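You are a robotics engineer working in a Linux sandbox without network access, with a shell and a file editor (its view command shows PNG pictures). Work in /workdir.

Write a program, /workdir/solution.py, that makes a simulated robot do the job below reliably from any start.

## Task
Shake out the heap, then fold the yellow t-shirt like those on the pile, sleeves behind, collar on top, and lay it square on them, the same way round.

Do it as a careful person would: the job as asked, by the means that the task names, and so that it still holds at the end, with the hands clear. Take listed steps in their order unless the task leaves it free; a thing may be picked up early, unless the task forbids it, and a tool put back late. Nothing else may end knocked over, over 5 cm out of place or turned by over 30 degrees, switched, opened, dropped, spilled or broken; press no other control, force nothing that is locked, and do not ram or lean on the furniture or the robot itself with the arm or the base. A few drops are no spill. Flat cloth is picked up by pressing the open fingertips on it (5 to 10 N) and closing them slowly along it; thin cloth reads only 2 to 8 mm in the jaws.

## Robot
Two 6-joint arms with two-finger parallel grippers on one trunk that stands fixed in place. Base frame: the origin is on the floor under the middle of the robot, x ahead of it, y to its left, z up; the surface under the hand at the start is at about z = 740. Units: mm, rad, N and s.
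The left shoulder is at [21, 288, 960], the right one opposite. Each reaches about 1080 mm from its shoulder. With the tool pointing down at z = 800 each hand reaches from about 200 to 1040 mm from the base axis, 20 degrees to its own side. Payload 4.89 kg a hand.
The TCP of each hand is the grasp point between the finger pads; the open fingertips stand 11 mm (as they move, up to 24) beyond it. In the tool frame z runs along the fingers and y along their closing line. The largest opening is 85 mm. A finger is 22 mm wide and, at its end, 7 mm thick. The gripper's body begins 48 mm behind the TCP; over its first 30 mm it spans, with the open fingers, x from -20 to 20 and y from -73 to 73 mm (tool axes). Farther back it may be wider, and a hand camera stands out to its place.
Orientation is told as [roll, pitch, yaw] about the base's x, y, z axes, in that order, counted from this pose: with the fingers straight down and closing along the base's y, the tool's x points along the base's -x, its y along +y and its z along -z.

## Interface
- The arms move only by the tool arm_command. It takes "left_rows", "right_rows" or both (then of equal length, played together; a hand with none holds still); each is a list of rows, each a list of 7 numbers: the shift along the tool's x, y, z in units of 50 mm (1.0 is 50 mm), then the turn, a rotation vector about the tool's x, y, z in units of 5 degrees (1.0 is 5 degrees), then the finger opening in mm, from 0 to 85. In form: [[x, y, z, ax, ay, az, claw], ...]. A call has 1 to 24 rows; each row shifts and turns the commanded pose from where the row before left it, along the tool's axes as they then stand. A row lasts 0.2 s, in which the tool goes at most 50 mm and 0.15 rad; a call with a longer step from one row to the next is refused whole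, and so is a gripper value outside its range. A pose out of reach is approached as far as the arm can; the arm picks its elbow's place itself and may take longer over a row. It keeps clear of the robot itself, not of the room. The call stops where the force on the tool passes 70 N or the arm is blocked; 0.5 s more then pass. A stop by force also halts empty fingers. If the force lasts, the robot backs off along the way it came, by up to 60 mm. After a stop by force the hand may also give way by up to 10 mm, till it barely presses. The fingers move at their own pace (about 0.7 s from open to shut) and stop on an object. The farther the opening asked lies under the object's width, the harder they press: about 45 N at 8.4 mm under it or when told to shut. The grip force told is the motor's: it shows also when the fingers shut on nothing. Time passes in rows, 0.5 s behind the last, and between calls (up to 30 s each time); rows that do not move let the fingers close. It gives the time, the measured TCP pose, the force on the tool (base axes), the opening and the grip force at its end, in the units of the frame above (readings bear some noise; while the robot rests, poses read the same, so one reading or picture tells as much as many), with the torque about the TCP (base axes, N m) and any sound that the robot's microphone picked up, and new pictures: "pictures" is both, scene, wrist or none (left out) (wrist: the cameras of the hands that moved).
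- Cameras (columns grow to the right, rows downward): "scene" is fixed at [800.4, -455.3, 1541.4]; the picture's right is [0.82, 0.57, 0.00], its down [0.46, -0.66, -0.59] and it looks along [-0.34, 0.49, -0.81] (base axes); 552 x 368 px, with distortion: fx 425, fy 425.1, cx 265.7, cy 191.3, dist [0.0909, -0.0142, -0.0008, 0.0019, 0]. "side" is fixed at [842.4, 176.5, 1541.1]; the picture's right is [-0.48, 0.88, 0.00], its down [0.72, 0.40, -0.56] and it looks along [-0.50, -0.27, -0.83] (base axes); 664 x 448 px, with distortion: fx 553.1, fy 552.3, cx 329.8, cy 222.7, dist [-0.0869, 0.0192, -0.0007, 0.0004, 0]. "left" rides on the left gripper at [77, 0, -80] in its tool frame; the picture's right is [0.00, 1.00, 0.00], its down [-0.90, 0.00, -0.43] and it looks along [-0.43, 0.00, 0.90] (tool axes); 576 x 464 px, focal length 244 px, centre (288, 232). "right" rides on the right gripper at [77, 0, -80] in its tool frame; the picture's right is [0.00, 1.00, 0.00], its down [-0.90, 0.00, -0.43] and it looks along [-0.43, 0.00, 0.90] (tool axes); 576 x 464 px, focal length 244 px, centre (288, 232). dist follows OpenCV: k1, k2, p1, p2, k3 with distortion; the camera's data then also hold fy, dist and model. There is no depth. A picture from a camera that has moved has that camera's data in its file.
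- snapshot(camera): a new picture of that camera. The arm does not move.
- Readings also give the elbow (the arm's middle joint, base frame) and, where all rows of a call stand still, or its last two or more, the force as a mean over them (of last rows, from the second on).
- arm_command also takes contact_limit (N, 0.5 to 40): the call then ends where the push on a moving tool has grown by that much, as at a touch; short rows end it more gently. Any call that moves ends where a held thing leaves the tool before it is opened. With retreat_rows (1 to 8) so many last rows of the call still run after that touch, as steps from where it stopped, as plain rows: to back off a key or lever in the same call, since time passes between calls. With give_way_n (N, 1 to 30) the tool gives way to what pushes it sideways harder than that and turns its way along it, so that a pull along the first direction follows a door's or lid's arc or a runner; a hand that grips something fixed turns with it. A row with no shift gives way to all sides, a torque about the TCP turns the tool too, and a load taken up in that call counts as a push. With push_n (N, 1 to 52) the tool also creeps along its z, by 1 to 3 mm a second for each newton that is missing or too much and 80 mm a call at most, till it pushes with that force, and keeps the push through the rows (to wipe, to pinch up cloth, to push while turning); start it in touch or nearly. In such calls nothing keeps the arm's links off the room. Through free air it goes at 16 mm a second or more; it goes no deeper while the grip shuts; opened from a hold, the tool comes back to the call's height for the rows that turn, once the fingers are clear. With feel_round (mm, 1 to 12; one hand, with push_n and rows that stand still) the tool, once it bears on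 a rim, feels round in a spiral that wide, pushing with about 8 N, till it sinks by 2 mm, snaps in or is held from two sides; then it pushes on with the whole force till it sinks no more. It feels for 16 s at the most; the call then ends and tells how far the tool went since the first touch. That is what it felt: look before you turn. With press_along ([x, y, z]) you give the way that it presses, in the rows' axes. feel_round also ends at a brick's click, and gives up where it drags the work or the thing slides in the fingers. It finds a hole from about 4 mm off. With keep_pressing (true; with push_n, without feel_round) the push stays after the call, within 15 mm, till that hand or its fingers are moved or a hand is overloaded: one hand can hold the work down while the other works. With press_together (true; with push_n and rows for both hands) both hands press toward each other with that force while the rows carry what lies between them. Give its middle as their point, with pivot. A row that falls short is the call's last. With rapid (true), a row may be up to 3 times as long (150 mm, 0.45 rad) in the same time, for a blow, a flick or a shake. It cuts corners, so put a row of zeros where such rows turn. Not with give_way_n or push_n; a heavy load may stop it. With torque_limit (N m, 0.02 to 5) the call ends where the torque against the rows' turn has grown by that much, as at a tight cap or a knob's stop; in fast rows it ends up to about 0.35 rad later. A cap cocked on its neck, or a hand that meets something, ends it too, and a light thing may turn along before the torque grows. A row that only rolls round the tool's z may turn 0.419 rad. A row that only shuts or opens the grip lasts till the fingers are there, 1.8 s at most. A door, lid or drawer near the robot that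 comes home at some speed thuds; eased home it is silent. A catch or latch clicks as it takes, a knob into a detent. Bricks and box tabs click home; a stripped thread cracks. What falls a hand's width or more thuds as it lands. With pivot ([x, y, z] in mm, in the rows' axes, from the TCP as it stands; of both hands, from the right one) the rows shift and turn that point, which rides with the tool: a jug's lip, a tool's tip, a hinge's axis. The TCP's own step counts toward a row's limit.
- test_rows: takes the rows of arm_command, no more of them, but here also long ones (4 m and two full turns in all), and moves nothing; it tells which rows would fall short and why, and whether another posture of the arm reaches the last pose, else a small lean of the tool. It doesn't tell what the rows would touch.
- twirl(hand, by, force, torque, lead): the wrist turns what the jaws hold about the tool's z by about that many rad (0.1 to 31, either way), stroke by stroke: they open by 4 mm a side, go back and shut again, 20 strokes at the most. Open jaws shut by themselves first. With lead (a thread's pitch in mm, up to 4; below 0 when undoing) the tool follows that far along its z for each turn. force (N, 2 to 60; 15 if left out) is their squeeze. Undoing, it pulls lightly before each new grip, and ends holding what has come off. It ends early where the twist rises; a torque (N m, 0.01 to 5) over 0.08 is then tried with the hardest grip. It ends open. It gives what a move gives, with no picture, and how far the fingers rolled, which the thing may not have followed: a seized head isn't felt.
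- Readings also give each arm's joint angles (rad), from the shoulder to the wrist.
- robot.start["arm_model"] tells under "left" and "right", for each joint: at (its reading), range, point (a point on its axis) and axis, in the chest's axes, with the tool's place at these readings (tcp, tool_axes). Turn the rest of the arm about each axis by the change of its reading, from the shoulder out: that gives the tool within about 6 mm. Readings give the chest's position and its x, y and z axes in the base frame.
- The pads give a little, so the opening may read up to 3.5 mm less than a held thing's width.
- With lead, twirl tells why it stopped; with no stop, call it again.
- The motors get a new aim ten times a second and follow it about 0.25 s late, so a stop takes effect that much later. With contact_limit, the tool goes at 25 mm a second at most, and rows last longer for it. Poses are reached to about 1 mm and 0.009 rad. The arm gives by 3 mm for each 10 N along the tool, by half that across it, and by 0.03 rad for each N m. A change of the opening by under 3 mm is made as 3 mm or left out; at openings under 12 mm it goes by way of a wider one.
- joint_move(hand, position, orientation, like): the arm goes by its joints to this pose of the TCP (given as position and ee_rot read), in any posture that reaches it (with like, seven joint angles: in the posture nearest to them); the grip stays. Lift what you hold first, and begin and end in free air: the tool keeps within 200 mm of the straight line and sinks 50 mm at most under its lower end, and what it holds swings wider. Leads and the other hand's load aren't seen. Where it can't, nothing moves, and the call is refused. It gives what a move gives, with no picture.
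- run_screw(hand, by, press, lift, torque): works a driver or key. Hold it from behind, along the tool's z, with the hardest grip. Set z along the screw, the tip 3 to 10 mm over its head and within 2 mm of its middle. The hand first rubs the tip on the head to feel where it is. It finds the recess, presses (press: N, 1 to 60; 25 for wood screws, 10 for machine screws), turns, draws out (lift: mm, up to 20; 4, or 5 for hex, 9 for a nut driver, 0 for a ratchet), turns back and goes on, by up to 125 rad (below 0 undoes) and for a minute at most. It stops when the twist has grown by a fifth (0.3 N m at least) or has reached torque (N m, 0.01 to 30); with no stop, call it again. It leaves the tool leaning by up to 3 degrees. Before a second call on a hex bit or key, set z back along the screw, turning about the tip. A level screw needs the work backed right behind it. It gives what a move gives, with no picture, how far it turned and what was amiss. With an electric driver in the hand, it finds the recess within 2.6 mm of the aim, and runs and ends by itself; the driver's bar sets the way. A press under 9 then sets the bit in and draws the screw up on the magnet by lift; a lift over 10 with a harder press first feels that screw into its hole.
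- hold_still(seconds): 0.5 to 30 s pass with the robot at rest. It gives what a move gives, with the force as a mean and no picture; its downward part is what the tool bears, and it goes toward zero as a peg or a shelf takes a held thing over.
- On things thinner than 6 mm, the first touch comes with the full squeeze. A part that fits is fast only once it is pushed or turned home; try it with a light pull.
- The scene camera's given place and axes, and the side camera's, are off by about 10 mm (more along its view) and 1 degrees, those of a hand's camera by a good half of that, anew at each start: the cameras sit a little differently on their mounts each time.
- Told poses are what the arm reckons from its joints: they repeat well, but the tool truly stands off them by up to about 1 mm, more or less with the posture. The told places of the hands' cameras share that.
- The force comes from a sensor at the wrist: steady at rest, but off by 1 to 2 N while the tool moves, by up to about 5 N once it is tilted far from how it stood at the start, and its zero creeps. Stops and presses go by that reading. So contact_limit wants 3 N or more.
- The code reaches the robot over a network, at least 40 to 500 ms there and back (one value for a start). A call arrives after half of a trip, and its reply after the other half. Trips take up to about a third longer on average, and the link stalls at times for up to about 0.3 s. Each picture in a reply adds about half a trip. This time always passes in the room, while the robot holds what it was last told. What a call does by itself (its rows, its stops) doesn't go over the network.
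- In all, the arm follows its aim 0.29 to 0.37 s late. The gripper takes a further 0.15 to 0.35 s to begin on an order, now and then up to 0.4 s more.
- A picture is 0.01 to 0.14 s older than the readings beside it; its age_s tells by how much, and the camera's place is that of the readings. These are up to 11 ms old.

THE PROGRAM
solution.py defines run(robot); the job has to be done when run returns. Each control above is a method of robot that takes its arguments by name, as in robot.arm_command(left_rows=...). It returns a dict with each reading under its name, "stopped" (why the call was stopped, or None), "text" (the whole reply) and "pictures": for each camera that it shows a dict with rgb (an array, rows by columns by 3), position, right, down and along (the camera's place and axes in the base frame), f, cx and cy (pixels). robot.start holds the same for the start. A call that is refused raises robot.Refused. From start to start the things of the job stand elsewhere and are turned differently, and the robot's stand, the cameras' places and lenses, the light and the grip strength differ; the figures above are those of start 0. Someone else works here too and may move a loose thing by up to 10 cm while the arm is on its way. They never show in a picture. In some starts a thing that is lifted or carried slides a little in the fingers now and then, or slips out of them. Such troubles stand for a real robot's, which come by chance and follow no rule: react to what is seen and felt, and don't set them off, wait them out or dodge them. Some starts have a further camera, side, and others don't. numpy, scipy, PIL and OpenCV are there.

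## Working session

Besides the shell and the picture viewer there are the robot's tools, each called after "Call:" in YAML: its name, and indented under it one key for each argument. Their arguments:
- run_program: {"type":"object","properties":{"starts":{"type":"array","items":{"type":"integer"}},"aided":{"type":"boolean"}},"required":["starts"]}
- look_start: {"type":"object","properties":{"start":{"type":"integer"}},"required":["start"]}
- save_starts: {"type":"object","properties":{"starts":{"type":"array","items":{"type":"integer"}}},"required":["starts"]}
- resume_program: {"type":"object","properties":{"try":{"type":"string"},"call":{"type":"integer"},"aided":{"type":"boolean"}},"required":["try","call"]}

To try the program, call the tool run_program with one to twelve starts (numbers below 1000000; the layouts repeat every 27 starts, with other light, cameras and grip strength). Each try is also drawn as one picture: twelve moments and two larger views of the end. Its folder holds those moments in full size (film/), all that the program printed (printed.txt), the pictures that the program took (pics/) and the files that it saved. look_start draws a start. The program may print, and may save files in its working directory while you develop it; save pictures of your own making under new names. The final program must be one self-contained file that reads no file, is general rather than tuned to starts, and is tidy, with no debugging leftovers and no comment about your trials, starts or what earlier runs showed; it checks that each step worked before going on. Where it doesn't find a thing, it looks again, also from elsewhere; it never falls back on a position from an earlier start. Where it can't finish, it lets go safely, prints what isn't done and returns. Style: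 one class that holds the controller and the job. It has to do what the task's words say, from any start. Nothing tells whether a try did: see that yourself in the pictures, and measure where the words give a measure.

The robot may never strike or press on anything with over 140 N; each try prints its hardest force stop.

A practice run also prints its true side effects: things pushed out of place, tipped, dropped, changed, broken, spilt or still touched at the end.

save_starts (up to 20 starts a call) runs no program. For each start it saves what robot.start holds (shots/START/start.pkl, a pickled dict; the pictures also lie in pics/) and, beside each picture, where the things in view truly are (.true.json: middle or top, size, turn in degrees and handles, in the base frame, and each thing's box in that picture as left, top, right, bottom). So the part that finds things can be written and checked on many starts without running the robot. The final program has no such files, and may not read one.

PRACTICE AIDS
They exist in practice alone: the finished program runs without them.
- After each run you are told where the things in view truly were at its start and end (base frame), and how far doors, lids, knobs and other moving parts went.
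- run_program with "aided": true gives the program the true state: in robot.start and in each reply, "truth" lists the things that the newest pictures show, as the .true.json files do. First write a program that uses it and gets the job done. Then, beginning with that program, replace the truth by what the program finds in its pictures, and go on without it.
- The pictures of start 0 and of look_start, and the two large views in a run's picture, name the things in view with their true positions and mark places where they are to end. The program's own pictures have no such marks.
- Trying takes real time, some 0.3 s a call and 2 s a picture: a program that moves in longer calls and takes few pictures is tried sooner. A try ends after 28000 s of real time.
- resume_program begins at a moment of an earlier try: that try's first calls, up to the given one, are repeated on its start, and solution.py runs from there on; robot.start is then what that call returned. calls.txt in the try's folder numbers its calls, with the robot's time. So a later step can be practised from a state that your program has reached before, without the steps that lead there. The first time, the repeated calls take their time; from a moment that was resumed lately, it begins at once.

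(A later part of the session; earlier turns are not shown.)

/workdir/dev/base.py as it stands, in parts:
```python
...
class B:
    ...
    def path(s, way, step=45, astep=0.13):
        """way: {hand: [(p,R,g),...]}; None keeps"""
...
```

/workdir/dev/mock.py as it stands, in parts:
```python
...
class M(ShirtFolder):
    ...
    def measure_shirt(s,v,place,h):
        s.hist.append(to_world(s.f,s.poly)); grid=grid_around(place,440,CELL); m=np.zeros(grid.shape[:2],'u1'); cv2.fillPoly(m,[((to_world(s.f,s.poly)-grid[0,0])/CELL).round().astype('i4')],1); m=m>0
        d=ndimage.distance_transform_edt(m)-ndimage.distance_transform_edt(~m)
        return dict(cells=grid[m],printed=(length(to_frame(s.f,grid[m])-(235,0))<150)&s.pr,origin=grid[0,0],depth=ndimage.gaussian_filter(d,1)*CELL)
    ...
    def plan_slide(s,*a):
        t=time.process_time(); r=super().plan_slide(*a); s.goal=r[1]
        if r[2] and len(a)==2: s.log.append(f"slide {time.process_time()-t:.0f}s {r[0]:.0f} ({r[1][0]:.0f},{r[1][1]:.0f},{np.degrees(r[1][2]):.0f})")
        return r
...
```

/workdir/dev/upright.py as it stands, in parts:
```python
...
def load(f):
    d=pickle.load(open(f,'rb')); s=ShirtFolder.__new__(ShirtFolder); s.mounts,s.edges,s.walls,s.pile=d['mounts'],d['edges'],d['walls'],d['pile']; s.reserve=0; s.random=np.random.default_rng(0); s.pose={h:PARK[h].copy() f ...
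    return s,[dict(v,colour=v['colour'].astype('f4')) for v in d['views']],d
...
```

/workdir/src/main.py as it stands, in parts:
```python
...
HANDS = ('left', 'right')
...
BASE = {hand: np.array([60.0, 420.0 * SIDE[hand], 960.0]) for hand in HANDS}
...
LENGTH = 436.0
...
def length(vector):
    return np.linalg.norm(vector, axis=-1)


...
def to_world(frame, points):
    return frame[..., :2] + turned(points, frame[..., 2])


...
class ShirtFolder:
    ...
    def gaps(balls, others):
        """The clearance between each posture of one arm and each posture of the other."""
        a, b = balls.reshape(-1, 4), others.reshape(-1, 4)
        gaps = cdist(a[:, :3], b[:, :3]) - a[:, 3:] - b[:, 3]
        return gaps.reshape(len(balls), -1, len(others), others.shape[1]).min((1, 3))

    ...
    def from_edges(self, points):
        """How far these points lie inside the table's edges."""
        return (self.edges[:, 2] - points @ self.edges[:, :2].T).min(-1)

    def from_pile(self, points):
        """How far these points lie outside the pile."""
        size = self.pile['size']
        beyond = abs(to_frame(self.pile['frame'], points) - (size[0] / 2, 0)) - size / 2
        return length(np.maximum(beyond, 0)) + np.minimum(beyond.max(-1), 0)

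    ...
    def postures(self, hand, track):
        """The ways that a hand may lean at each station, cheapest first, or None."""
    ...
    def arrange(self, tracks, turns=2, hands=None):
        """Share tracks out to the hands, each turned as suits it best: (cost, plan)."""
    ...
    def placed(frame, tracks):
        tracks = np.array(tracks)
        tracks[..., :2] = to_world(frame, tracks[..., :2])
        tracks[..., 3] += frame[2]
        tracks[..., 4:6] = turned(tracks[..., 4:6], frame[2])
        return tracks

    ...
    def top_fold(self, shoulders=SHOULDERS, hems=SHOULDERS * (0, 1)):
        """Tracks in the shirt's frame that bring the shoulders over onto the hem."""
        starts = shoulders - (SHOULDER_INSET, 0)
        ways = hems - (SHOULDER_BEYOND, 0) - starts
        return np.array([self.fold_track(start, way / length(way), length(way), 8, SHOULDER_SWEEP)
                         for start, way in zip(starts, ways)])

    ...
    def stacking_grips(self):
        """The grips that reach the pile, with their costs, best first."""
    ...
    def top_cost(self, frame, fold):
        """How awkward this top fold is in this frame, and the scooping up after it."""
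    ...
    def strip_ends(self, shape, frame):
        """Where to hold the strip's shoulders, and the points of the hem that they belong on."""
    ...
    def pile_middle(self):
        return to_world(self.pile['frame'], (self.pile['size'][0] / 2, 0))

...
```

```bash
cd /workdir; cat dev/v15.py; echo ------; cat dev/v14.py; echo ------; cat dev/wrap.py; echo -----; cat tmp/d6.py; echo -----; cat tmp/d5.py; echo; echo ----
```

```text
STARTS = [513, 514, 518, 522, 526, 521, 531, 525, 516, 519, 523, 520]
def variant(cls):
    global MAX_LAYS, MAX_ATTEMPTS, CORNER_COSTS
    MAX_LAYS = 6; MAX_ATTEMPTS = 2; CORNER_COSTS = {1: 0, -1: 8}
    i = STARTS.index(startno()); kind = 'ABCDABCAABCD'[i]; stop = 'pile' if i < 8 else 'packet' if i < 10 else 'strip'
    class V(cls):
        def flaps(s, shape, frame, side):
            n = s.count[side] = s.count.get(side, 0) + 1
            if n > 2:
                r = super().flaps(shape, frame, side); s.robot.say('SUM extra pinch', side, r is not None); return r and r[:1]
            cells = to_frame(frame, shape['cells'])
            def edge(a): return s.flap_track((a, s.farthest(cells, (0, side), abs(cells[:, 0] - a) < 10)[1]))
            def cuff(): return s.flap_track(s.cuffs(shape, frame)[int(side < 0)] - (4, side * CUFF_INSET))
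            def corner(to):
                p = s.farthest(cells, (-0.7, side), cells[:, 0] < 120); t = s.flap_track(p + (18, 0)); w = np.array([to, t[5, 1]]) - t[0, :2]
                s.robot.say('   corner', p); return s.fold_track(t[0, :2], w / length(w), length(w), 4)
            seq = dict(A=[cuff, lambda: corner(18)], B=[cuff, lambda: edge(70)], C=[lambda: edge(120), cuff], D=[lambda: corner(40), cuff])[kind]
            return [seq[n - 1]()]
        def attempt(s, number):
            s.count = {}; s.robot.say('SUM attempt', number, kind, stop)
            if number:
                s.clear_pile(); s.shake_out(False); s.robot.say('SUM flat again'); return
            s.look_around(); strip = s.fold_sides(*s.shake_out(True))
            if stop == 'strip': s.robot.say('> fold_top')
            else:
                f = s.fold_top(*strip)
                if stop == 'pile': s.stack(f, False); s.lies_square_on_pile(); s.travel({})
                else: s.find_packet(f)
            raise RuntimeError('forced')
    return V
------
def variant(cls):
    global MAX_LAYS, MAX_ATTEMPTS
    MAX_LAYS = 6; MAX_ATTEMPTS = 1
    class V(cls):
        def plan_stacking(s, *a):
            r = super().plan_stacking(*a); s.carry = r[1]; return r
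        carry = None
        def glide(s, ways, *a, **k):
            if s.carry and len(ways) == 1 and len(list(ways.values())[0]) > 15:
                (h, p), = ways.items(); s.carry = None
                for part in (p[:8], p[8:15], p[15:]):
                    super().glide({h: part}, *a, **k); s.wrist(h); s.snap(part[-1, :3], r=230)
            else: super().glide(ways, *a, **k)
        def wrist(s, h):
            s.k += 1; cv2.imwrite(f'w{s.k:02d}.jpg', s.robot.snapshot(camera=h)['pictures'][h]['rgb'][..., ::-1])
    return V
------


# ---- development wrapper
import os, re, time, pickle, traceback
np.set_printoptions(precision=1, suppress=True, linewidth=200)
class Logged:
    def __init__(s, robot):
        s.r = robot; s.start = robot.start; s.Refused = robot.Refused; s.f = open('log.txt', 'w'); s.n = 0; s.t0 = time.time(); s.last = s.blue = s.blue0 = None
    def say(s, *a): print(*a, file=s.f, flush=True)
    def __getattr__(s, name):
        def call(**k):
            t = time.time(); r = getattr(s.r, name)(**k); s.n += 1
            hs = [h for h in HANDS if h + '_rows' in k]
            if hs:
                s.say(f"#{s.n} t={r['time_s']:.0f} real={time.time()-t:.0f} n={len(k[hs[0]+'_rows'])}", *[f"{h[0]} {np.array(r[h+'_position']).round().astype(int).tolist()} g={r[h+'_finger_gap']} F={length(np.array(r[h+'_wrist_force'])):.0f}" for h in hs], *[x for x in k if 'rows' not in x], (r['stopped'] or '')[:110], *[l[:200] for l in r['text'].split('\n') if 'out of reach' in l])
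            for t in r.get('truth', []) or []:
                if 'yellow' in t['name']: s.last = t
                elif 'blue' in t['name']: s.blue = t; s.blue0 = s.blue0 or t
            return r
        return call
    def truth(s):
        t = s.last
        if t: s.say('   T', np.array(t['own_corners'] + [t['neck']]).astype(int).tolist(), 'box', np.array(t['corners'])[:, :2].astype(int).tolist(), t['top_z'], t['lies_open'])
def startno(): return int(re.search(r'start(\d+)', os.getcwd()).group(1))
def traced(name):
    def f(s, *a, **k):
        s.robot.say(f'> {name} (after call {s.robot.n})'); r = getattr(ShirtFolder, name)(s, *a, **k)
        if name == 'plan_lay': s.robot.say('<', a[1:], r and (r['frame'] * (1, 1, 57.3), round(r['cost'], 1)))
        elif name in ('find_hem', 'body_lies_flat', 'sleeves_lie_flat', 'pinch', 'set_down'): s.robot.say('<', name, r)
        return r
    return f
class Dev(ShirtFolder):
    k = 0
    def keep(s, im, tag):
        s.k += 1; im = np.nan_to_num(im).clip(0, 255).astype('u1')[::-1, :, ::-1].copy(); cv2.putText(im, f'{startno()} c{s.robot.n} {tag}', (4, 16), 0, 0.55, (0, 0, 255), 2); cv2.imwrite(f'v{s.k:02d}.jpg', im)
    def look_at(s, place):
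        views = super().look_at(place); s.robot.truth()
        z = TABLE + 4 if s.pile is None or s.from_pile(place) > 0 else s.pile['top'] + 10
        g = grid_around(place, 300, 1.25); L = s.from_above(views, g, z)
        w = np.array([1 / (length(g - s.mounted(v, s.mounts[v['hand']])[0][:2]) + 30) ** 6 for v in views])[..., None] * ~np.isnan(L)
        s.keep(np.nansum(L * w, 0) / w.sum(0), '')
        pickle.dump(dict(place=place, views=[dict(v, colour=v['colour'].astype('f2'), grey=None, clear=None) for v in views], mounts=s.mounts, edges=s.edges, walls=s.walls, pile=s.pile and {k: x for k, x in s.pile.items() if k != 'views'}, truth=s.robot.last), open(f'v{s.k:02d}.pkl', 'wb'))
        return views
    def find_pile(s, *a):
        r = super().find_pile(*a); s.robot.say('pile', r and (s.pile_middle(), np.degrees(s.pile['frame'][2]).round(1), s.pile['size'], s.pile['top']), 'edges', s.edges[:, 2]); return r
    def snap(s, at, cam='scene', r=260, tag=''):
        cams = [c for c in ('side', 'scene') if c in s.robot.start['pictures']]; cam = cams[0]
        p = s.robot.snapshot(camera=cam)['pictures'][cam]; s.k += 1
        v = np.array(at) - p['position']; z = v @ p['along']
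        c = np.array([v @ p['right'] / z * p['f'] + p['cx'], v @ p['down'] / z * p['f'] + p['cy']]); k = 240 / (r * p['f'] / z)
        im = cv2.warpAffine(p['rgb'][..., ::-1], np.array([[k, 0, 240 - k * c[0]], [0, k, 240 - k * c[1]]]), (480, 480), flags=cv2.INTER_CUBIC)
        cv2.putText(im, f'{startno()} c{s.robot.n} {tag}', (4, 16), 0, 0.55, (0, 0, 255), 2); cv2.imwrite(f's{s.k:02d}.jpg', im)
    def slanted(s, grip, st):
        r = super().slanted(grip, st)
        if len(st) > 20: s.tried.append((r[1], grip, st))
        return r
    def plan_stacking(s, *a):
        s.tried = []; r = super().plan_stacking(*a); txt = ''
        for p, g, st in s.tried:
            if r[1] and p is list(r[1].values())[0]:
                c = to_world(st[3:19, :3], (111, 0)); d = turned(np.diff(c, axis=0), -st[4:19, 2]); push = np.maximum(0, d @ DIAGONALS[g[1]] / 291).sum()
                txt = f' {g} lean {length(p[:, 4:6]).min():.1f} far {length(d).sum():.0f} push {push:.0f} spin {np.degrees(np.diff(st[3:19, 2]).sum()):.0f}'
        s.robot.say('SUM stacking', round(r[0], 1), txt); return r
    def find_packet(s, frame):
        sh, f, size = super().find_packet(frame); t = s.robot.last
        s.robot.say('SUM packet', size, t and to_frame(f, np.array(t['corners'])[:, :2]).round().astype(int).tolist(), t and t['top_z'], s.shows_front(sh, f)); return sh, f, size
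    def look_on_pile(s):
        s.seen = super().look_on_pile(); return s.seen
    def lies_square_on_pile(s):
        r = super().lies_square_on_pile(); t, b = s.robot.last, s.robot.blue
        s.robot.say('SUM seen', r, s.seen and (np.percentile(to_frame(s.pile['frame'], s.seen['cells']), (0.3, 99.7), axis=0).T.ravel(), s.pile['size'], s.shows_front(s.seen, s.pile['frame'])))
        if t and b:
            f = np.r_[b['centre'][:2], np.radians(b.get('yaw_deg', b.get('yaw', 0)) + 90)]; f[2] += np.pi * (abs(wrap(f[2] - s.pile['frame'][2])) > 2); f[:2] = to_world(f, (-114.5, 0))
            s.robot.say('SUM end box', to_frame(f, np.array(t['corners'])[:, :2]).round().astype(int).tolist(), 'neck', to_frame(f, np.array(t['neck'][:2])).round(), 'top', t['top_z'], 'open', t['lies_open'], 'blue moved', length(np.array(b['centre']) - s.robot.blue0['centre']).round())
        return r
    def fit(s, shape, edges, frame):
        f, m = super().fit(shape, edges, frame); s.robot.say('   fit', len(edges[0]), f * (1, 1, 57.3), m.mean().round(1), m.max().round(1)); return f, m
for _n in ('plan_lay', 'find_hem', 'body_lies_flat', 'sleeves_lie_flat', 'pinch', 'set_down', 'shake_and_lay', 'spread_sleeves', 'fold', 'fold_sides', 'fold_top', 'slide', 'let_go', 'clear_pile', 'attempt'):
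    if hasattr(ShirtFolder, _n): setattr(Dev, _n, traced(_n))
def variant(cls): return cls
def run(robot):
    warnings.simplefilter('ignore'); r = Logged(robot)
    try: variant(Dev)(r).run()
    except Exception: r.say(traceback.format_exc()); print(traceback.format_exc()[-600:])
    r.say('END real', round(time.time() - r.t0))
-----
import sys; sys.path.insert(0,'/workdir/dev')
from upright import *
np.set_printoptions(precision=1,suppress=True,linewidth=200)
out=[]
for f in sorted(glob.glob('runs/04[0-3]_*/v*.pkl')):
    D=pickle.load(open(f,'rb')); t=D['truth']
    if not t or t['lies_open']<0.84 or not D['pile']: continue
    s,views,D=load(f)
    if s.from_pile(D['place'])<0: continue
    sh=s.measure_shirt(views,D['place'],3)
    if sh is None or length((sh['cells'].min(0)+sh['cells'].max(0))/2-D['place'])>90 or sh['printed'].mean()>0.02: continue
    fr=s.find_hem(sh)
    if fr is None: continue
    flat=s.body_lies_flat(sh,fr); fr,miss=s.fit(sh,BODY_EDGES,fr)
    cells=to_frame(fr,sh['cells']); w=[np.ptp(cells[abs(cells[:,0]-a)<6,1]) for a in (30,120,210)]
    top=cells[cells[:,0]>cells[:,0].max()-22]; neck=(top[:,1].min()+top[:,1].max())/2
    L=np.log(np.nan_to_num(sh['colour'],nan=100).sum(2)+10); band=ndimage.gaussian_filter(L,2)-ndimage.gaussian_filter(L,6)
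    g=to_frame(fr,grid_around(D['place'],440,CELL)); m=(sh['depth']>32)&(abs(g[...,1])<105)&(g[...,0]<385)
    out.append((f,fr,flat,t['lies_open'],miss.mean(),w,neck,band[m].std()*1000,np.percentile(abs(band[m]),98)*1000,s.cuffs(sh,fr)[:,1]))
out.sort(key=lambda o:o[7]); pickle.dump(out,open('tmp/flat.pkl','wb'))
for o in out: print(o[0][5:],o[2],o[3],round(o[4],1),np.array(o[5]).round(),round(o[6]),round(o[7],1),round(o[8],1),o[9].round())
ims=[]
for o in out[-24:]:
    im=upright(o[0],o[1],u=220,cell=1.8); cv2.putText(im,f'{o[7]:.1f} {o[2]}',(4,270),0,0.55,(0,0,255),2); ims.append(im)
cv2.imwrite('tmp/v.jpg',np.vstack([np.hstack(ims[i:i+8]) for i in range(0,24,8)]))
-----
import sys; sys.path.insert(0,'/workdir/dev')
from upright import *
np.set_printoptions(precision=1,suppress=True,linewidth=200)
for f,fr in (('runs/042_start507/v07.pkl',(791.6,359.2,176.1)),('runs/042_start490/v08.pkl',(782,-298,111))):
    s,views,D=load(f); s.pile['grips']=s.stacking_grips()
    sh=s.measure_shirt(views,D['place'],4); fr=np.array(fr)/(1,1,57.3); fr=s.fit(sh,[[(370,93),(0,93),(0,-93),(370,-93)]],fr)[0]
    fold=s.top_fold(*s.strip_ends(sh,fr)); r=s.plan_slide(fr,fold); print(fr,r[0],r[1],r[2] and {h:p[[1,5],:2] for h,p in r[2].items()})

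----
```

```bash
cd /workdir; grep -h -E "SUM|corner|^< \(|Trace|Error" runs/043_start531/log.txt | cut -c1-200 | head -40; cat runs/043_start531/printed.txt | tail -5; grep -n -E "fit|^> (fold_top|slide|let_go)" runs/043_start531/log.txt | sed -n 1,40p; ls runs/043_start531; for s in 513 526 525 516; do grep -h "corner" runs/043_start$s/log.txt; done; cat dev/upright.py; cat dev/mockall.sh
```

```text
SUM attempt 0 C pile
< ([False, True], False, False) (array([685., 400., 170.]), np.float64(12.5))
< ([np.True_], False, False) (array([360., 425., 350.]), np.float64(11.2))
< ([np.False_], True, True) (array([735., 400., 170.]), np.float64(27.7))
SUM extra pinch 1 False
SUM extra pinch -1 False
SUM attempt 1 C pile
< ([False, True], False, False) None
< ([False, True], False, False) (array([685., 400., 170.]), np.float64(10.6))
< ([False, True], False, False) (array([710., 400., 170.]), np.float64(12.5))
< ([np.True_], False, False) (array([685., 400., 170.]), np.float64(12.1))
< ([np.False_], True, True) (array([335., 450., 350.]), np.float64(31.8))
SUM flat again
Starting over: a fold is out of reach
37:   fit 4 [418.3 473.1  -8.9] 3.9 9.7
38:   fit 4 [418.3 473.1  -8.9] 3.9 9.7
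39:   fit 4 [542.6 287.2  79.1] 5.8 34.8
40:   fit 4 [542.6 287.2  79.1] 5.8 34.8
43:   fit 4 [417.2 467.6  -8.4] 4.5 36.2
66:   fit 4 [497.2 617.  258.7] 12.4 31.3
67:   fit 4 [485.7 610.1 267.8] 11.8 33.6
68:   fit 4 [489.4 282.1  94.5] 8.7 25.9
69:   fit 4 [628.8 449.3 180.9] 3.9 10.3
72:   fit 4 [629. 449. 181.] 4.4 11.4
94:   fit 4 [623.8 583.3 254.8] 15.6 87.3
95:   fit 4 [595.4 241.5  94.3] 18.8 96.6
96:   fit 4 [750.3 395.6 174.6] 3.8 11.1
99:   fit 4 [750.4 396.3 174.6] 4.3 9.3
101:   fit 4 [750.4 396.3 174.6] 4.3 9.3
118:   fit 3 [751.7 386.7 172.2] 1.0 4.0
134:   fit 3 [751.3 386.9 172.3] 0.9 4.9
151:   fit 3 [758.7 412.2 177.9] 2.4 7.5
167:   fit 3 [758.5 412.5 178.2] 2.4 6.9
169:   fit 4 [758.7 408.9 176.4] 5.8 13.6
170:> fold_top (after call 131)
172:> let_go (after call 131)
189:   fit 4 [485.8 527.6 275. ] 13.0 83.9
190:   fit 4 [602.6 318.8  91. ] 13.3 97.0
219:   fit 4 [560.1 503.6 -76.5] 11.3 34.8
220:   fit 4 [559.6 503.9 -76. ] 11.3 35.7
221:   fit 4 [691.  351.9 166.3] 12.8 51.5
245:   fit 4 [640.5 617.3 251.3] 5.9 22.6
246:   fit 4 [419.5 548.8 -43.6] 17.6 45.4
247:   fit 4 [561.4 220.1  87.5] 11.6 43.2
248:   fit 4 [718.7 355.8 167.1] 18.1 83.5
251:   fit 4 [637.9 619.  250. ] 6.2 27.2
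277:   fit 4 [608.7 583.7 -99.5] 8.5 34.8
278:   fit 4 [433.7 460.1 -14.9] 2.1 8.1
279:   fit 4 [541.  273.   76.2] 5.4 33.9
280:   fit 4 [608.5 584.  260.8] 8.5 34.2
283:   fit 4 [434.  462.  -13.9] 2.8 20.7
305:   fit 4 [509.2 595.2 270.9] 17.8 99.1
306:   fit 4 [344.  452.5  -9.3] 3.6 7.1
307:   fit 4 [344.  452.5  -9.3] 3.6 7.1
calls.txt
film
film.png
log.txt
pics
printed.txt
solution.py
v01.jpg
v01.pkl
v02.jpg
v02.pkl
v03.jpg
v03.pkl
v04.jpg
v04.pkl
v05.jpg
v05.pkl
v06.jpg
v06.pkl
v07.jpg
v07.pkl
v08.jpg
v08.pkl
v09.jpg
v09.pkl
v10.jpg
v10.pkl
v11.jpg
v11.pkl
v12.jpg
v12.pkl
v13.jpg
v13.pkl
v14.jpg
v14.pkl
v15.jpg
v15.pkl
v16.jpg
v16.pkl
v17.jpg
v17.pkl
v18.jpg
v18.pkl
   corner [  16.5 -154. ]
   corner [ 28.5 160.3]
   corner [ 11.  144.5]
   corner [   4.4 -124.1]
   corner [ 19.9 157.9]
   corner [  -4.1 -124.5]
import sys,glob,pickle,warnings; sys.path[:0]=['/workdir/dev','/workdir/src']; warnings.simplefilter('ignore')
from main import *
def load(f):
    d=pickle.load(open(f,'rb')); s=ShirtFolder.__new__(ShirtFolder); s.mounts,s.edges,s.walls,s.pile=d['mounts'],d['edges'],d['walls'],d['pile']; s.reserve=0; s.random=np.random.default_rng(0); s.pose={h:PARK[h].copy() for h in HANDS}
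    return s,[dict(v,colour=v['colour'].astype('f4')) for v in d['views']],d
def upright(f,frame,a=(-30,470),u=260,z=745,cell=1.25):
    s,views,d=load(f); A,U=np.meshgrid(np.arange(a[1],a[0],-cell),np.arange(u,-u,-cell),indexing='ij'); g=to_world(frame,np.stack([A,U],-1)); L=s.from_above(views,g,z)
    w=np.array([1/(length(g-s.mounted(v,s.mounts[v['hand']])[0][:2])+30)**6 for v in views])[...,None]*~np.isnan(L)
    im=np.nan_to_num(np.nansum(L*w,0)/w.sum(0)).clip(0,255).astype('u1')[...,::-1].copy()
    for x in (94.5,-94.5): im[::4,int((u-x)/cell)]=(255,0,0)
    cv2.putText(im,f[5:8]+f[14:17]+f[-8:-4],(4,16),0,0.55,(0,0,255),2); return im
def frames(d):
    "shirt frame after each look, from the log"
    out={};k=0
    import re
    for l in open(d+'/log.txt'):
        if l.startswith('   T') : pass
    return out
#!/bin/bash
cd /workdir; a=(); b=(); i=0; for n in "$@"; do if ((i++%2)); then a+=($n); else b+=($n); fi; done
OMP_NUM_THREADS=1 python3 dev/mock.py "${a[@]}" > tmp/ma.txt 2>&1 & OMP_NUM_THREADS=1 python3 dev/mock.py "${b[@]}" > tmp/mb.txt 2>&1; wait; cat tmp/ma.txt tmp/mb.txt
```

```bash
cd /workdir; cat > tmp/d7.py <<'E'
import sys,time; sys.path.insert(0,'/workdir/dev')
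from upright import *
np.set_printoptions(precision=1,suppress=True,linewidth=200)
s,views,D=load('runs/043_start531/v09.pkl'); s.pile['grips']=s.stacking_grips()
print(s.pile['frame'],s.pile_middle(),s.edges,D['place'])
sh=s.measure_shirt(views,D['place'],4); fr=np.array((758.7,408.9,176.4))/(1,1,57.3)
fold=s.top_fold(*s.strip_ends(sh,fr)); print(s.strip_ends(sh,fr))
for tries in (150,600,3000):
    t=time.time(); r=s.plan_slide(fr,fold,tries); print(tries,r[0],r[1]*(1,1,57.3),r[2] and {h:p[[1,5],:2] for h,p in r[2].items()},time.time()-t)
for f in ((735,400,170),(750.4,396.3,174.6),(758.7,408.9,176.4)):
    f=np.array(f)/(1,1,57.3); r=s.plan_slide(f,s.top_fold()); print(f,r[0],r[1]*(1,1,57.3),r[2] and {h:p[[1,5],:2] for h,p in r[2].items()})
    for a in (28,60,100,150,LENGTH-45):
        p=to_world(f,(a,0)); print('  ',a,p,s.from_pile(p),[length(p-BASE[h][:2]).round() for h in HANDS])
E
python3 tmp/d7.py; cat dev/mock.py
```

```text
[897.  210.    1.6] [897. 322.] [[   1.     0.  1677.5]
 [   0.     1.   932.5]
 [  -1.     0.  -262.5]
 [  -0.    -1.  -132.5]] [540.9 420.3]
[array([[424.8,  70. ],
       [419.2, -65.5]]), array([[  2.4,  69.2],
       [  1. , -66.2]])]
150 inf [758.7 408.9 176.4] None 2.2046868801116943
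600 inf [758.7 408.9 176.4] None 7.988537073135376
3000 inf [758.7 408.9 176.4] None 9.756590843200684
[735. 400.   3.] 12.07345190078168 [735. 400. 170.] None
   28 [707.4 404.9] 96.57355384378377 [np.float64(648.0), np.float64(1049.0)]
   60 [675.9 410.4] 128.0861868081081 [np.float64(616.0), np.float64(1034.0)]
   100 [636.5 417.4] 167.47697801351353 [np.float64(577.0), np.float64(1017.0)]
   150 [587.3 426.1] 216.71546702027035 [np.float64(527.0), np.float64(997.0)]
   391.0 [350. 468.] 455.31475689832337 [np.float64(294.0), np.float64(934.0)]
[750.4 396.3   3. ] 21.786643408632543 [714.9 339.4 174.6] {'left': array([[722.5, 398.9],
       [687. , 342. ]]), 'right': array([[361.1, 433.2],
       [325.6, 376.3]])}
   28 [722.5 398.9] 81.47514286006606 [np.float64(663.0), np.float64(1053.0)]
   60 [690.7 402. ] 113.33244898585576 [np.float64(631.0), np.float64(1036.0)]
   100 [650.8 405.7] 153.1540816430928 [np.float64(591.0), np.float64(1015.0)]
   150 [601.1 410.4] 202.9311224646392 [np.float64(541.0), np.float64(991.0)]
   391.0 [361.1 433.2] 442.85645922449294 [np.float64(301.0), np.float64(905.0)]
[758.7 408.9   3.1] inf [758.7 408.9 176.4] None
   28 [730.8 410.7] 73.24434898687991 [np.float64(671.0), np.float64(1068.0)]
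   60 [698.8 412.7] 105.18074782902829 [np.float64(639.0), np.float64(1049.0)]
   100 [658.9 415.2] 145.10124638171396 [np.float64(599.0), np.float64(1028.0)]
   150 [609.  418.4] 195.00186957257097 [np.float64(549.0), np.float64(1002.0)]
   391.0 [368.5 433.5] 435.5228733525016 [np.float64(309.0), np.float64(908.0)]
import sys,glob,pickle,time,warnings,traceback; sys.path[:0]=['/workdir/dev','/workdir/src']
warnings.simplefilter('ignore')
from main import *
np.set_printoptions(precision=1,suppress=True,linewidth=200)
class Robot:
    class Refused(Exception): pass
    def __init__(s,n):
        s.start=pickle.load(open(f'/workdir/shots/{n}/start.pkl','rb')); s.t=0; s.n=0
        s.p={h:np.array(s.start[h+'_position']) for h in HANDS}; s.R={h:Rotation.from_euler('xyz',s.start[h+'_ee_rot']).as_matrix()@POINTING_DOWN for h in HANDS}; s.g={h:85 for h in HANDS}
    def reply(s,stopped=None):
        r=dict(stopped=stopped,text='',time_s=s.t,pictures=s.start['pictures'])
        for h in HANDS:
            r[h+'_position']=s.p[h].tolist(); r[h+'_ee_rot']=Rotation.from_matrix(s.R[h]@POINTING_DOWN).as_euler('xyz').tolist(); r[h+'_finger_gap']=max(s.g[h],3); r[h+'_wrist_force']=[0,0,0]
        return r
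    def arm_command(s,**k):
        s.n+=1; m=3 if k.get('rapid') else 1; hs=[h for h in HANDS if h+'_rows' in k]; n=len(k[hs[0]+'_rows']); assert 1<=n<=24 and all(len(k[h+'_rows'])==n for h in hs)
        for i in range(n):
            for h in hs:
                r=np.array(k[h+'_rows'][i]); v=np.radians(r[3:6]*5)
                if length(r[:3])>m or length(v)>0.15*m or not 0<=r[6]<=85: raise s.Refused(f'row {r}')
                s.p[h]=s.p[h]+s.R[h]@r[:3]*50; s.R[h]=s.R[h]@Rotation.from_rotvec(v).as_matrix(); s.g[h]=r[6]
            s.t+=.2
            if 'contact_limit' in k and length(s.p['left']-s.p['right'])>400: return s.reply('changed by as much as was asked')
        s.t+=.7; return s.reply()
    def snapshot(s,camera): return s.reply()
    def hold_still(s,seconds): s.t+=seconds; return s.reply()
def sym(P): P=np.array(P,float); return np.r_[P,P[::-1]*(1,-1)]
FLAT=sym([(0,154),(250,158),(255,180),(330,208),(385,145),(425,52),(436,48)])
class M(ShirtFolder):
    def setup(s,L,up): s.L=L; s.up=up; t=L['tips']; s.f=np.r_[t.mean(0),heading(t[0]-t[1])]; s.poly=np.array([(120,0),(60,60),(-60,60),(-120,0),(-60,-60),(60,-60)],float); s.pr=False; s.log=[]; s.low=99; s.folds=0; s.hist=[]
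    def survey(s,views): s.edges=s.L['edges']; s.walls=s.L['walls']; s.shirt_place=s.L['heap']; P=s.L['pile']; return to_world(P['frame'],(110,0))
    def measure_pile(s,v,p,h): return dict(s.L['pile'],top=778,size=np.array([222.,185.]))
    def let_go(s): traceback.print_exc(limit=-4)
    def shows_front(s,*a): return True
    def lies_square_on_pile(s): return True
    def clear_pile(s): raise SystemError
    def look_at(s,p): super().look_at(p); assert len(s.log)<16
    def picture(s,h): return None
    def draw(s,path):
        im=np.full((700,700,3),255,'u1'); P=lambda p: np.round(np.c_[350-np.array(p,float).reshape(-1,2)[:,1]/3,600-np.array(p,float).reshape(-1,2)[:,0]/3]).astype('i4')
        E=s.edges; cs=[np.linalg.solve(E[[k,k-1],:2],E[[k,k-1],2]) for k in range(4)]; cv2.polylines(im,[P(cs)],True,(0,0,0))
        for h in HANDS:
            for r in (5,300,900): cv2.circle(im,tuple(P(BASE[h][:2])[0].tolist()),r//3,(200,200,200))
        z=s.pile['size']; cv2.fillPoly(im,[P(to_world(s.pile['frame'],np.array([(0,1),(2,1),(2.3,0),(2,-1),(0,-1)])*z/2))],(255,150,100))
        for i,q in enumerate(s.hist): cv2.polylines(im,[P(q)],True,[(0,0,255),(0,150,0),(255,0,0),(0,150,200),(200,0,200)][i%5],1+(i==len(s.hist)-1))
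        if getattr(s,'way',None) is not None: cv2.polylines(im,[P(s.way)],False,(0,0,0),2)
        cv2.putText(im,path,(5,20),0,0.6,(0,0,0),1); cv2.imwrite('/workdir/tmp/'+path+'.png',im)
    def command(s,paths,**k):
        s.low=min(s.low,s.margin(paths,s.pose)); return super().command(paths,**k)
    def measure_shirt(s,v,place,h):
        s.hist.append(to_world(s.f,s.poly)); grid=grid_around(place,440,CELL); m=np.zeros(grid.shape[:2],'u1'); cv2.fillPoly(m,[((to_world(s.f,s.poly)-grid[0,0])/CELL).round().astype('i4')],1); m=m>0
        d=ndimage.distance_transform_edt(m)-ndimage.distance_transform_edt(~m)
        return dict(cells=grid[m],printed=(length(to_frame(s.f,grid[m])-(235,0))<150)&s.pr,origin=grid[0,0],depth=ndimage.gaussian_filter(d,1)*CELL)
    def plan_lay(s,*a):
        t=time.process_time(); r=super().plan_lay(*a); s.log.append(f"{len(a[0])}{'H' if a[2] else 'c'}{'F' if a[3] else ''} {time.process_time()-t:.0f}s "+(f"{r['cost']:.0f} ({r['frame'][0]:.0f},{r['frame'][1]:.0f},{np.degrees(r['frame'][2]):.0f})" if r else 'NONE')); s.flip=a[1]; s.grips=a[0]; return r
    def shake_and_lay(s,lay,stretch):
        r=super().shake_and_lay(lay,stretch); tr=list(lay['plan'].values())
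        if len(tr)==1: s.f=lay['frame']; s.poly=np.array([(0,0),(100,60),(250,50),(330,0),(250,-50),(100,-60)],float); return r
        first_left=to_frame(lay['frame'],tr[0][-3,:2])[1]>0
        if stretch:
            isA=length(s.grips[0,:2]-s.L['tips'][0])<length(s.grips[0,:2]-s.L['tips'][1])
            s.pr=bool(first_left==isA)==s.up if len(s.poly)==6 else s.pr==bool(first_left)
            s.f=np.r_[to_world(lay['frame'],(265,0)),lay['frame'][2]+np.pi]; s.poly=sym([(0,154),(220,158),(250,200),(285,215)])
        else: s.f=lay['frame']; s.poly=FLAT; s.pr=s.pr==bool(first_left)
        s.f=s.f+s.random.normal(size=3)*(8,8,0.04)
        return r
    def plan_slide(s,*a):
        t=time.process_time(); r=super().plan_slide(*a); s.goal=r[1]
        if r[2] and len(a)==2: s.log.append(f"slide {time.process_time()-t:.0f}s {r[0]:.0f} ({r[1][0]:.0f},{r[1][1]:.0f},{np.degrees(r[1][2]):.0f})")
        return r
    def slide(s,plan): super().slide(plan); s.f=s.goal
    def slanted(s,grip,st):
        r=super().slanted(grip,st)
        if len(st)>20: s.tried.append((r[1],grip,st))
        return r
    def plan_stacking(s,*a):
        s.tried=[]; t=time.process_time(); r=super().plan_stacking(*a); s.way=r[1] and list(r[1].values())[0][:,:2]; txt=''
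        for p,g,st in s.tried:
            if r[1] and p is list(r[1].values())[0]:
                c=to_world(st[3:19,:3],(111,0)); d=turned(np.diff(c,axis=0),-st[4:19,2]); push=np.maximum(0,d@DIAGONALS[g[1]]/291).sum()
                txt=f' {g} lean {length(p[:,4:6]).min():.1f} far {length(d).sum():.0f} push {push:.0f} spin {np.degrees(abs(np.diff(st[3:19,2])).sum()):.0f}'
        s.log.append(f"stack {time.process_time()-t:.0f}s {r[0]:.0f}"+txt); return r
    def fold(s,plan):
        s.log.append(f'f{plan and len(plan)}'); r=super().fold(plan)
        for tr in plan.values():
            p=to_frame(s.f,tr[0,:2]); sd=np.sign(p[1])
            if abs(p[1])<95: s.poly=np.array([(-40,50),(-25,92),(188,92),(188,-92),(-25,-92),(-40,-50)],float)
            else:
                m=(s.poly[:,1]*sd>92)&((s.poly[:,0]>200)==(p[0]>200)); s.poly=s.poly.copy(); s.poly[m,1]=92*sd
        return r
if __name__=='__main__':
    LS=pickle.load(open('/workdir/dev/layouts.pkl','rb'))
    for n in [int(a) for a in sys.argv[1:]] or LS:
        for up in (True,False):
            r=Robot(n); s=M(r); s.setup(LS[n],up); t=time.time()
            try: s.run()
            except Exception: traceback.print_exc()
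            s.draw(f'm{n:02d}{"FT"[up]}'); print(n,up,f'sim {r.t:.0f} low {s.low:.0f}',' | '.join(s.log),flush=True)
```

View /workdir/runs/043_start531/film.png

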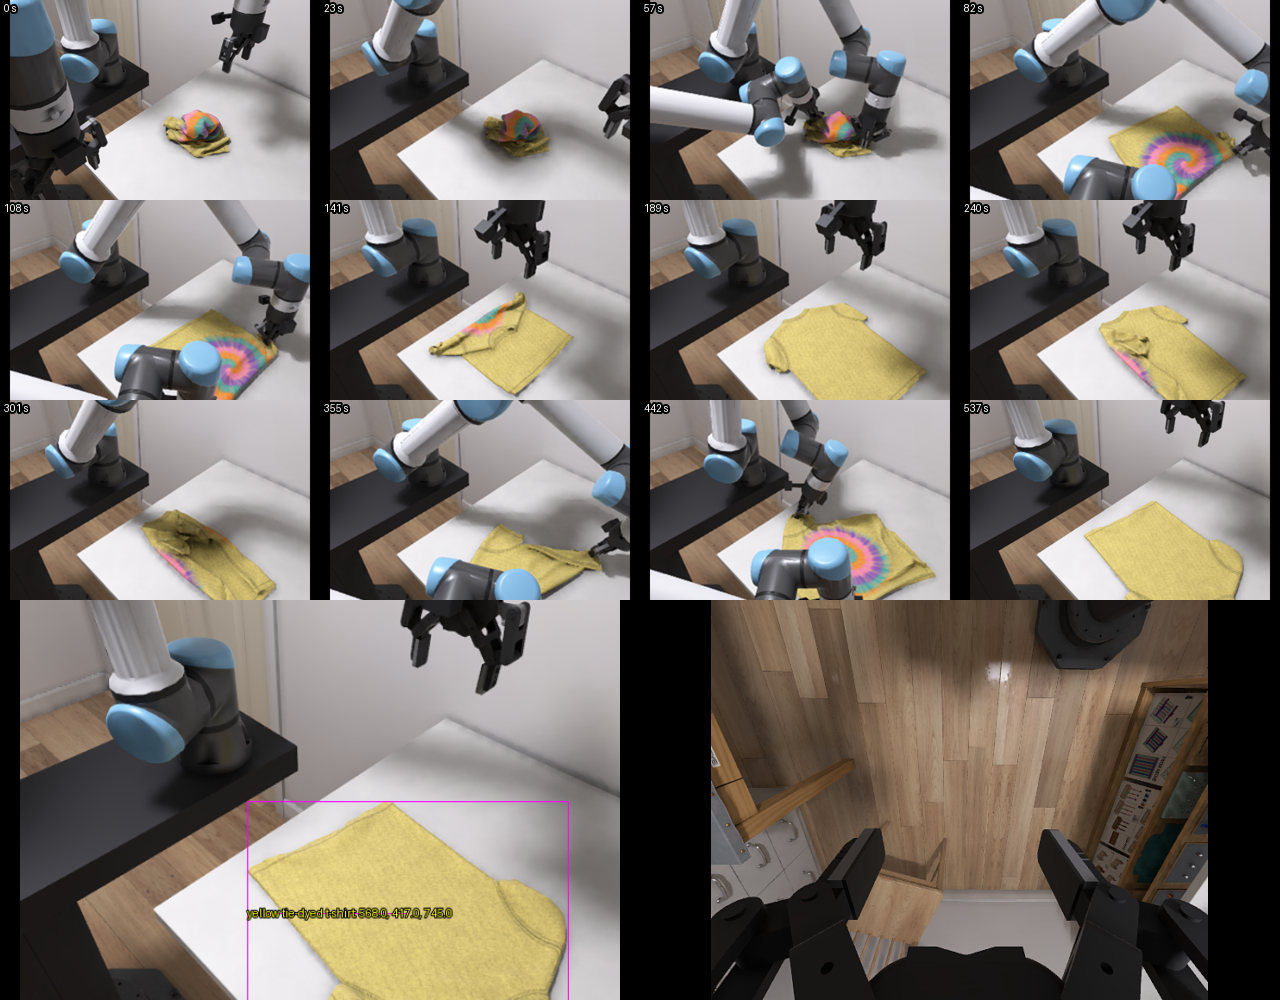

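```bash
cd /workdir; cat > tmp/d8.py <<'E'
import sys,time; sys.path.insert(0,'/workdir/dev')
from upright import *
np.set_printoptions(precision=0,suppress=True,linewidth=200)
s,views,D=load('runs/043_start531/v09.pkl'); s.pile['grips']=s.stacking_grips()
sh=s.measure_shirt(views,D['place'],4); fr=np.array((758.7,408.9,176.4))/(1,1,57.3)
fold=s.top_fold(*s.strip_ends(sh,fr))
for ang in (160,168,176,184,192):
    print('angle',ang)
    for y in (440,410,380,350,320,290):
        print(y,np.array([min(99,s.top_cost(np.array([x,y,ang/57.3]),fold)) for x in (640,670,700,730,760)]),np.array([min(99,s.arrange(s.placed(np.array([x,y,ang/57.3]),fold))[0]) for x in (640,670,700,730,760)]))
E
python3 tmp/d8.py
```

```text
angle 160
440 [99 99 99 99 99] [99 99 99 99 99]
410 [99 99 99 99 99] [99 99 99 99 99]
380 [99 99 99 99 99] [99 99 99 99 99]
350 [99 99 99 99 99] [99 99 99 99 99]
320 [99 99 99 99 99] [99 99 99 99 99]
290 [99 99 99 99 99] [99 99 99 99 99]
angle 168
440 [99 99 99 99 99] [99 99 99 99 99]
410 [99 99 99 99 99] [99 99 99 99 99]
380 [99 99 99 99 99] [99 99 99 99 99]
350 [99 99 99 99 99] [99 99 99 99 99]
320 [99 99 99 99 99] [99 99 99 99 99]
290 [99 99 99 99 99] [99 99 99 99 99]
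angle 176
440 [99 99 99 99 99] [99 99 99 99 99]
410 [99 99 99 99 99] [99 99 99 99 99]
380 [99 99 99 99 99] [99 99 99 99 99]
350 [99. 99. 99. 18. 99.] [99. 99. 99. 18. 99.]
320 [99 99 99 99 99] [99 99 99 99 99]
290 [99 99 99 99 99] [99 99 99 99 99]
angle 184
440 [99 99 99 99 99] [99 99 99 99 99]
410 [99 99 99 99 99] [99 99 99 99 99]
380 [99 99 99 99 99] [99 99 99 99 99]
350 [99 99 99 99 99] [99 99 99 99 99]
320 [99 99 99 99 99] [99 99 99 99 99]
290 [99 99 99 99 99] [99 99 99 99 99]
angle 192
440 [99 99 99 99 99] [99 99 99 99 99]
410 [99 99 99 99 99] [99 99 99 99 99]
380 [99 99 99 99 99] [99 99 99 99 99]
350 [99 99 99 99 99] [99 99 99 99 99]
320 [99 99 99 99 99] [99 99 99 99 99]
290 [99 99 99 99 99] [99 99 99 99 99]
```

```bash
cd /workdir; cat > tmp/d8.py <<'E'
import sys,time; sys.path.insert(0,'/workdir/dev')
from upright import *
np.set_printoptions(precision=0,suppress=True,linewidth=200)
s,views,D=load('runs/043_start531/v09.pkl'); s.pile['grips']=s.stacking_grips()
sh=s.measure_shirt(views,D['place'],4); fr=np.array((758.7,408.9,176.4))/(1,1,57.3)
fold=s.top_fold(*s.strip_ends(sh,fr))
def why(f):
    tr=s.placed(f,fold); out=''
    for hand,t in zip(('right','left'),tr):
        best=None
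        for turn in (0,np.pi):
            tt=t+np.eye(8)[3]*turn
            if s.from_edges(to_world(tt[1,[0,1,3]],[(0,18),(0,-18)])).min()<0: best='E'; break
            bad=''.join(str(k) for k in range(len(tt)) if s.postures(hand,np.array([tt[k]]*2)+np.array([[0]*8,[0]*7+[0]])) is None)
            if best is None or len(bad)<len(best): best=bad
        out+=hand[0]+best+' '
    c=s.arrange(tr)[0]
    return (out+('%.0f'%c if c<99 else 'x')).ljust(18)
for ang in (152,160,168,176,184):
    print('angle',ang)
    for y in (440,410,380,350,320,290):
        print(y,*[why(np.array([x,y,ang/57.3])) for x in (680,700,720,740,760)])
E
python3 tmp/d8.py
```

```text
angle 152
440 r1 l x             r1 l x             r1 l x             r l x              r0 l x            
410 r l x              r l x              r l x              r l x              r l x             
380 r l x              r l x              r l6 x             r l6 x             r l56 x           
350 r l x              r l x              r l6 x             r l6 x             r l56 x           
320 r l x              r l x              r l6 x             r l6 x             r l56 x           
290 r l x              r l x              r l6 x             r l6 x             r l56 x           
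angle 160
440 rE l x             r l x              r l x              r l x              r l x             
410 rE l x             r l x              r l x              r l x              r l x             
380 rE l x             r l x              r l x              r l6 x             r l56 x           
350 rE l x             r l x              r l x              r l6 x             r l56 x           
320 rE l x             r l x              r l x              r l6 x             r l56 x           
290 rE l x             r l x              r l x              r l6 x             r l56 x           
angle 168
440 rE l x             rE l x             r l x              r l x              r6 l x            
410 rE l x             rE l x             r l x              r l x              r6 l x            
380 rE l x             rE l x             r l x              r l6 x             r6 l6 x           
350 rE l x             rE l x             r l x              r l6 x             r6 l56 x          
320 rE l x             rE l x             r l x              r l6 x             r6 l56 x          
290 rE l1 x            rE l x             r l x              r l6 x             r6 l56 x          
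angle 176
440 rE lE x            r l x              r l x              r l x              r6 l x            
410 rE lE x            r l x              r l x              r l 15             r6 l x            
380 rE lE x            r l x              r l x              r l x              r6 l6 x           
350 rE lE x            r l1 x             r l1 x             r l6 x             r6 l6 x           
320 rE lE x            r l01 x            r l1 x             r l16 x            r6 l6 x           
290 rE lE x            r l01 x            r l1 x             r l16 x            r6 l6 x           
angle 184
440 rE lE x            r l01 x            r l1 x             r6 l x             r567 l x          
410 rE lE x            r l01 x            r l01 x            r6 l1 x            r6 l x            
380 rE lE x            r l01 x            r l01 x            r6 l1 x            r6 l1 x           
350 rE lE x            r l01 x            r l1 x             r6 l1 x            r6 l6 x           
320 rE lE x            r l1 x             r l1 x             r6 l x             r6 l6 x           
290 rE lE x            r l x              r l x              r6 l x             r6 l6 x           
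```

```bash
cd /workdir; cat > tmp/d8.py <<'E'
import sys,time; sys.path.insert(0,'/workdir/dev')
from upright import *
np.set_printoptions(precision=0,suppress=True,linewidth=200)
s,views,D=load('runs/043_start531/v09.pkl'); s.pile['grips']=s.stacking_grips()
fold=s.top_fold()
def why(f,order):
    tr=s.placed(f,fold); out=''
    ch=[]
    for hand,t in zip(order,tr):
        ch.append([c for c in [s.postures(hand,t+np.eye(8)[3]*turn) for turn in (0,np.pi)] if c])
        if not ch[-1]: return (hand[0]).ljust(16)
    best=None
    for a in ch[0]:
        for b in ch[1]:
            g=[s.gaps(x[2],y[2]).max() for x,y in zip(a,b)]
            if best is None or min(g)>min(best): best=g
    c=s.arrange(tr)[0]
    return (''.join(str(k) for k,v in enumerate(best) if v<4)+' %.0f '%min(best)+('c%.0f'%c if c<99 else 'x')).ljust(16)
for ang in (152,160,168,176):
    print('angle',ang)
    for y in (440,410,380,350,320):
        print(y,*[why(np.array([x,y,ang/57.3]),('right','left')) for x in (680,700,720,740,760)])
for ang in (330,340,350,360):
    print('angle',ang)
    for y in (520,480,440,400,360,320):
        print(y,*[why(np.array([x,y,ang/57.3]),('left','right')) for x in (280,300,320,340,360)])
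E
python3 tmp/d8.py
```

```text
angle 152
440 r                r                r                01 -56 x         01 -41 x        
410 01 -109 x        01 -87 x         01 -72 x         01 -46 x         01 -30 x        
380 01 -91 x         01 -75 x         l                l                l               
350 01 -77 x         01 -64 x         l                l                l               
320 01 -52 x         01 -40 x         l                l                l               
angle 160
440 r                01 -83 x         01 -69 x         01 -37 x         01 -21 x        
410 r                01 -67 x         01 -56 x         01 -23 x         01 -8 x         
380 r                01 -51 x         l                l                l               
350 r                01 -42 x         l                l                l               
320 r                01 -27 x         l                l                l               
angle 168
440 r                01 -46 x         01 -28 x         1 -6 x           r               
410 r                01 -39 x         01 -15 x          4 c13           r               
380 r                01 -34 x         01 -5 x          l                r               
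350 r                01 -28 x         0 -4 x           l                r               
320 r                01 -31 x         0 -3 x           l                r               
angle 176
440 r                01 -41 x         0 -9 x            9 c17           r               
410 r                0 -39 x          0 -16 x           13 c13          r               
380 r                0 -21 x          0 -7 x            17 c15          r               
350 r                l                 10 c16          l                r               
320 r                l                l                l                r               
angle 330
520  7 c23            14 c17           36 c13           58 c11           64 c11         
480  5 c22            13 c14           23 c13           43 c11           53 c8          
440  7 c18            7 c14            28 c12           50 c9            52 c8          
400 r                r                r                r                r               
360 r                r                r                r                r               
320 r                r                r                r                r               
angle 340
520  36 c19           35 c17           32 c14           54 c12           64 c12         
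480  21 c18           37 c13           38 c12           43 c11           53 c9          
440  10 c15           22 c13           37 c10           52 c8            52 c7          
400  10 c15           24 c12           38 c8            54 c7            66 c6          
360  18 c15           25 c11           45 c8            62 c6            71 c5          
320 r                r                r                r                r               
angle 350
520  25 c23           34 c19          r                r                r               
480  18 c16           34 c15           50 c15           59 c14          r               
440  12 c16           34 c14           39 c11           46 c10           64 c12         
400  16 c15           34 c12           39 c10           58 c8            45 c8          
360  31 c13           39 c10           41 c9            50 c7            60 c7          
320  40 c12           41 c9            57 c8            71 c6            60 c5          
angle 360
520 r                r                r                r                r               
480 r                r                r                r                r               
440  13 c21          r                r                r                r               
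400  14 x             34 c16           44 c15          r                r               
360  34 c16           39 c12           49 c12           62 c13           60 c12         
320  40 c13           58 c10           58 c10           60 c9            74 c9          
```

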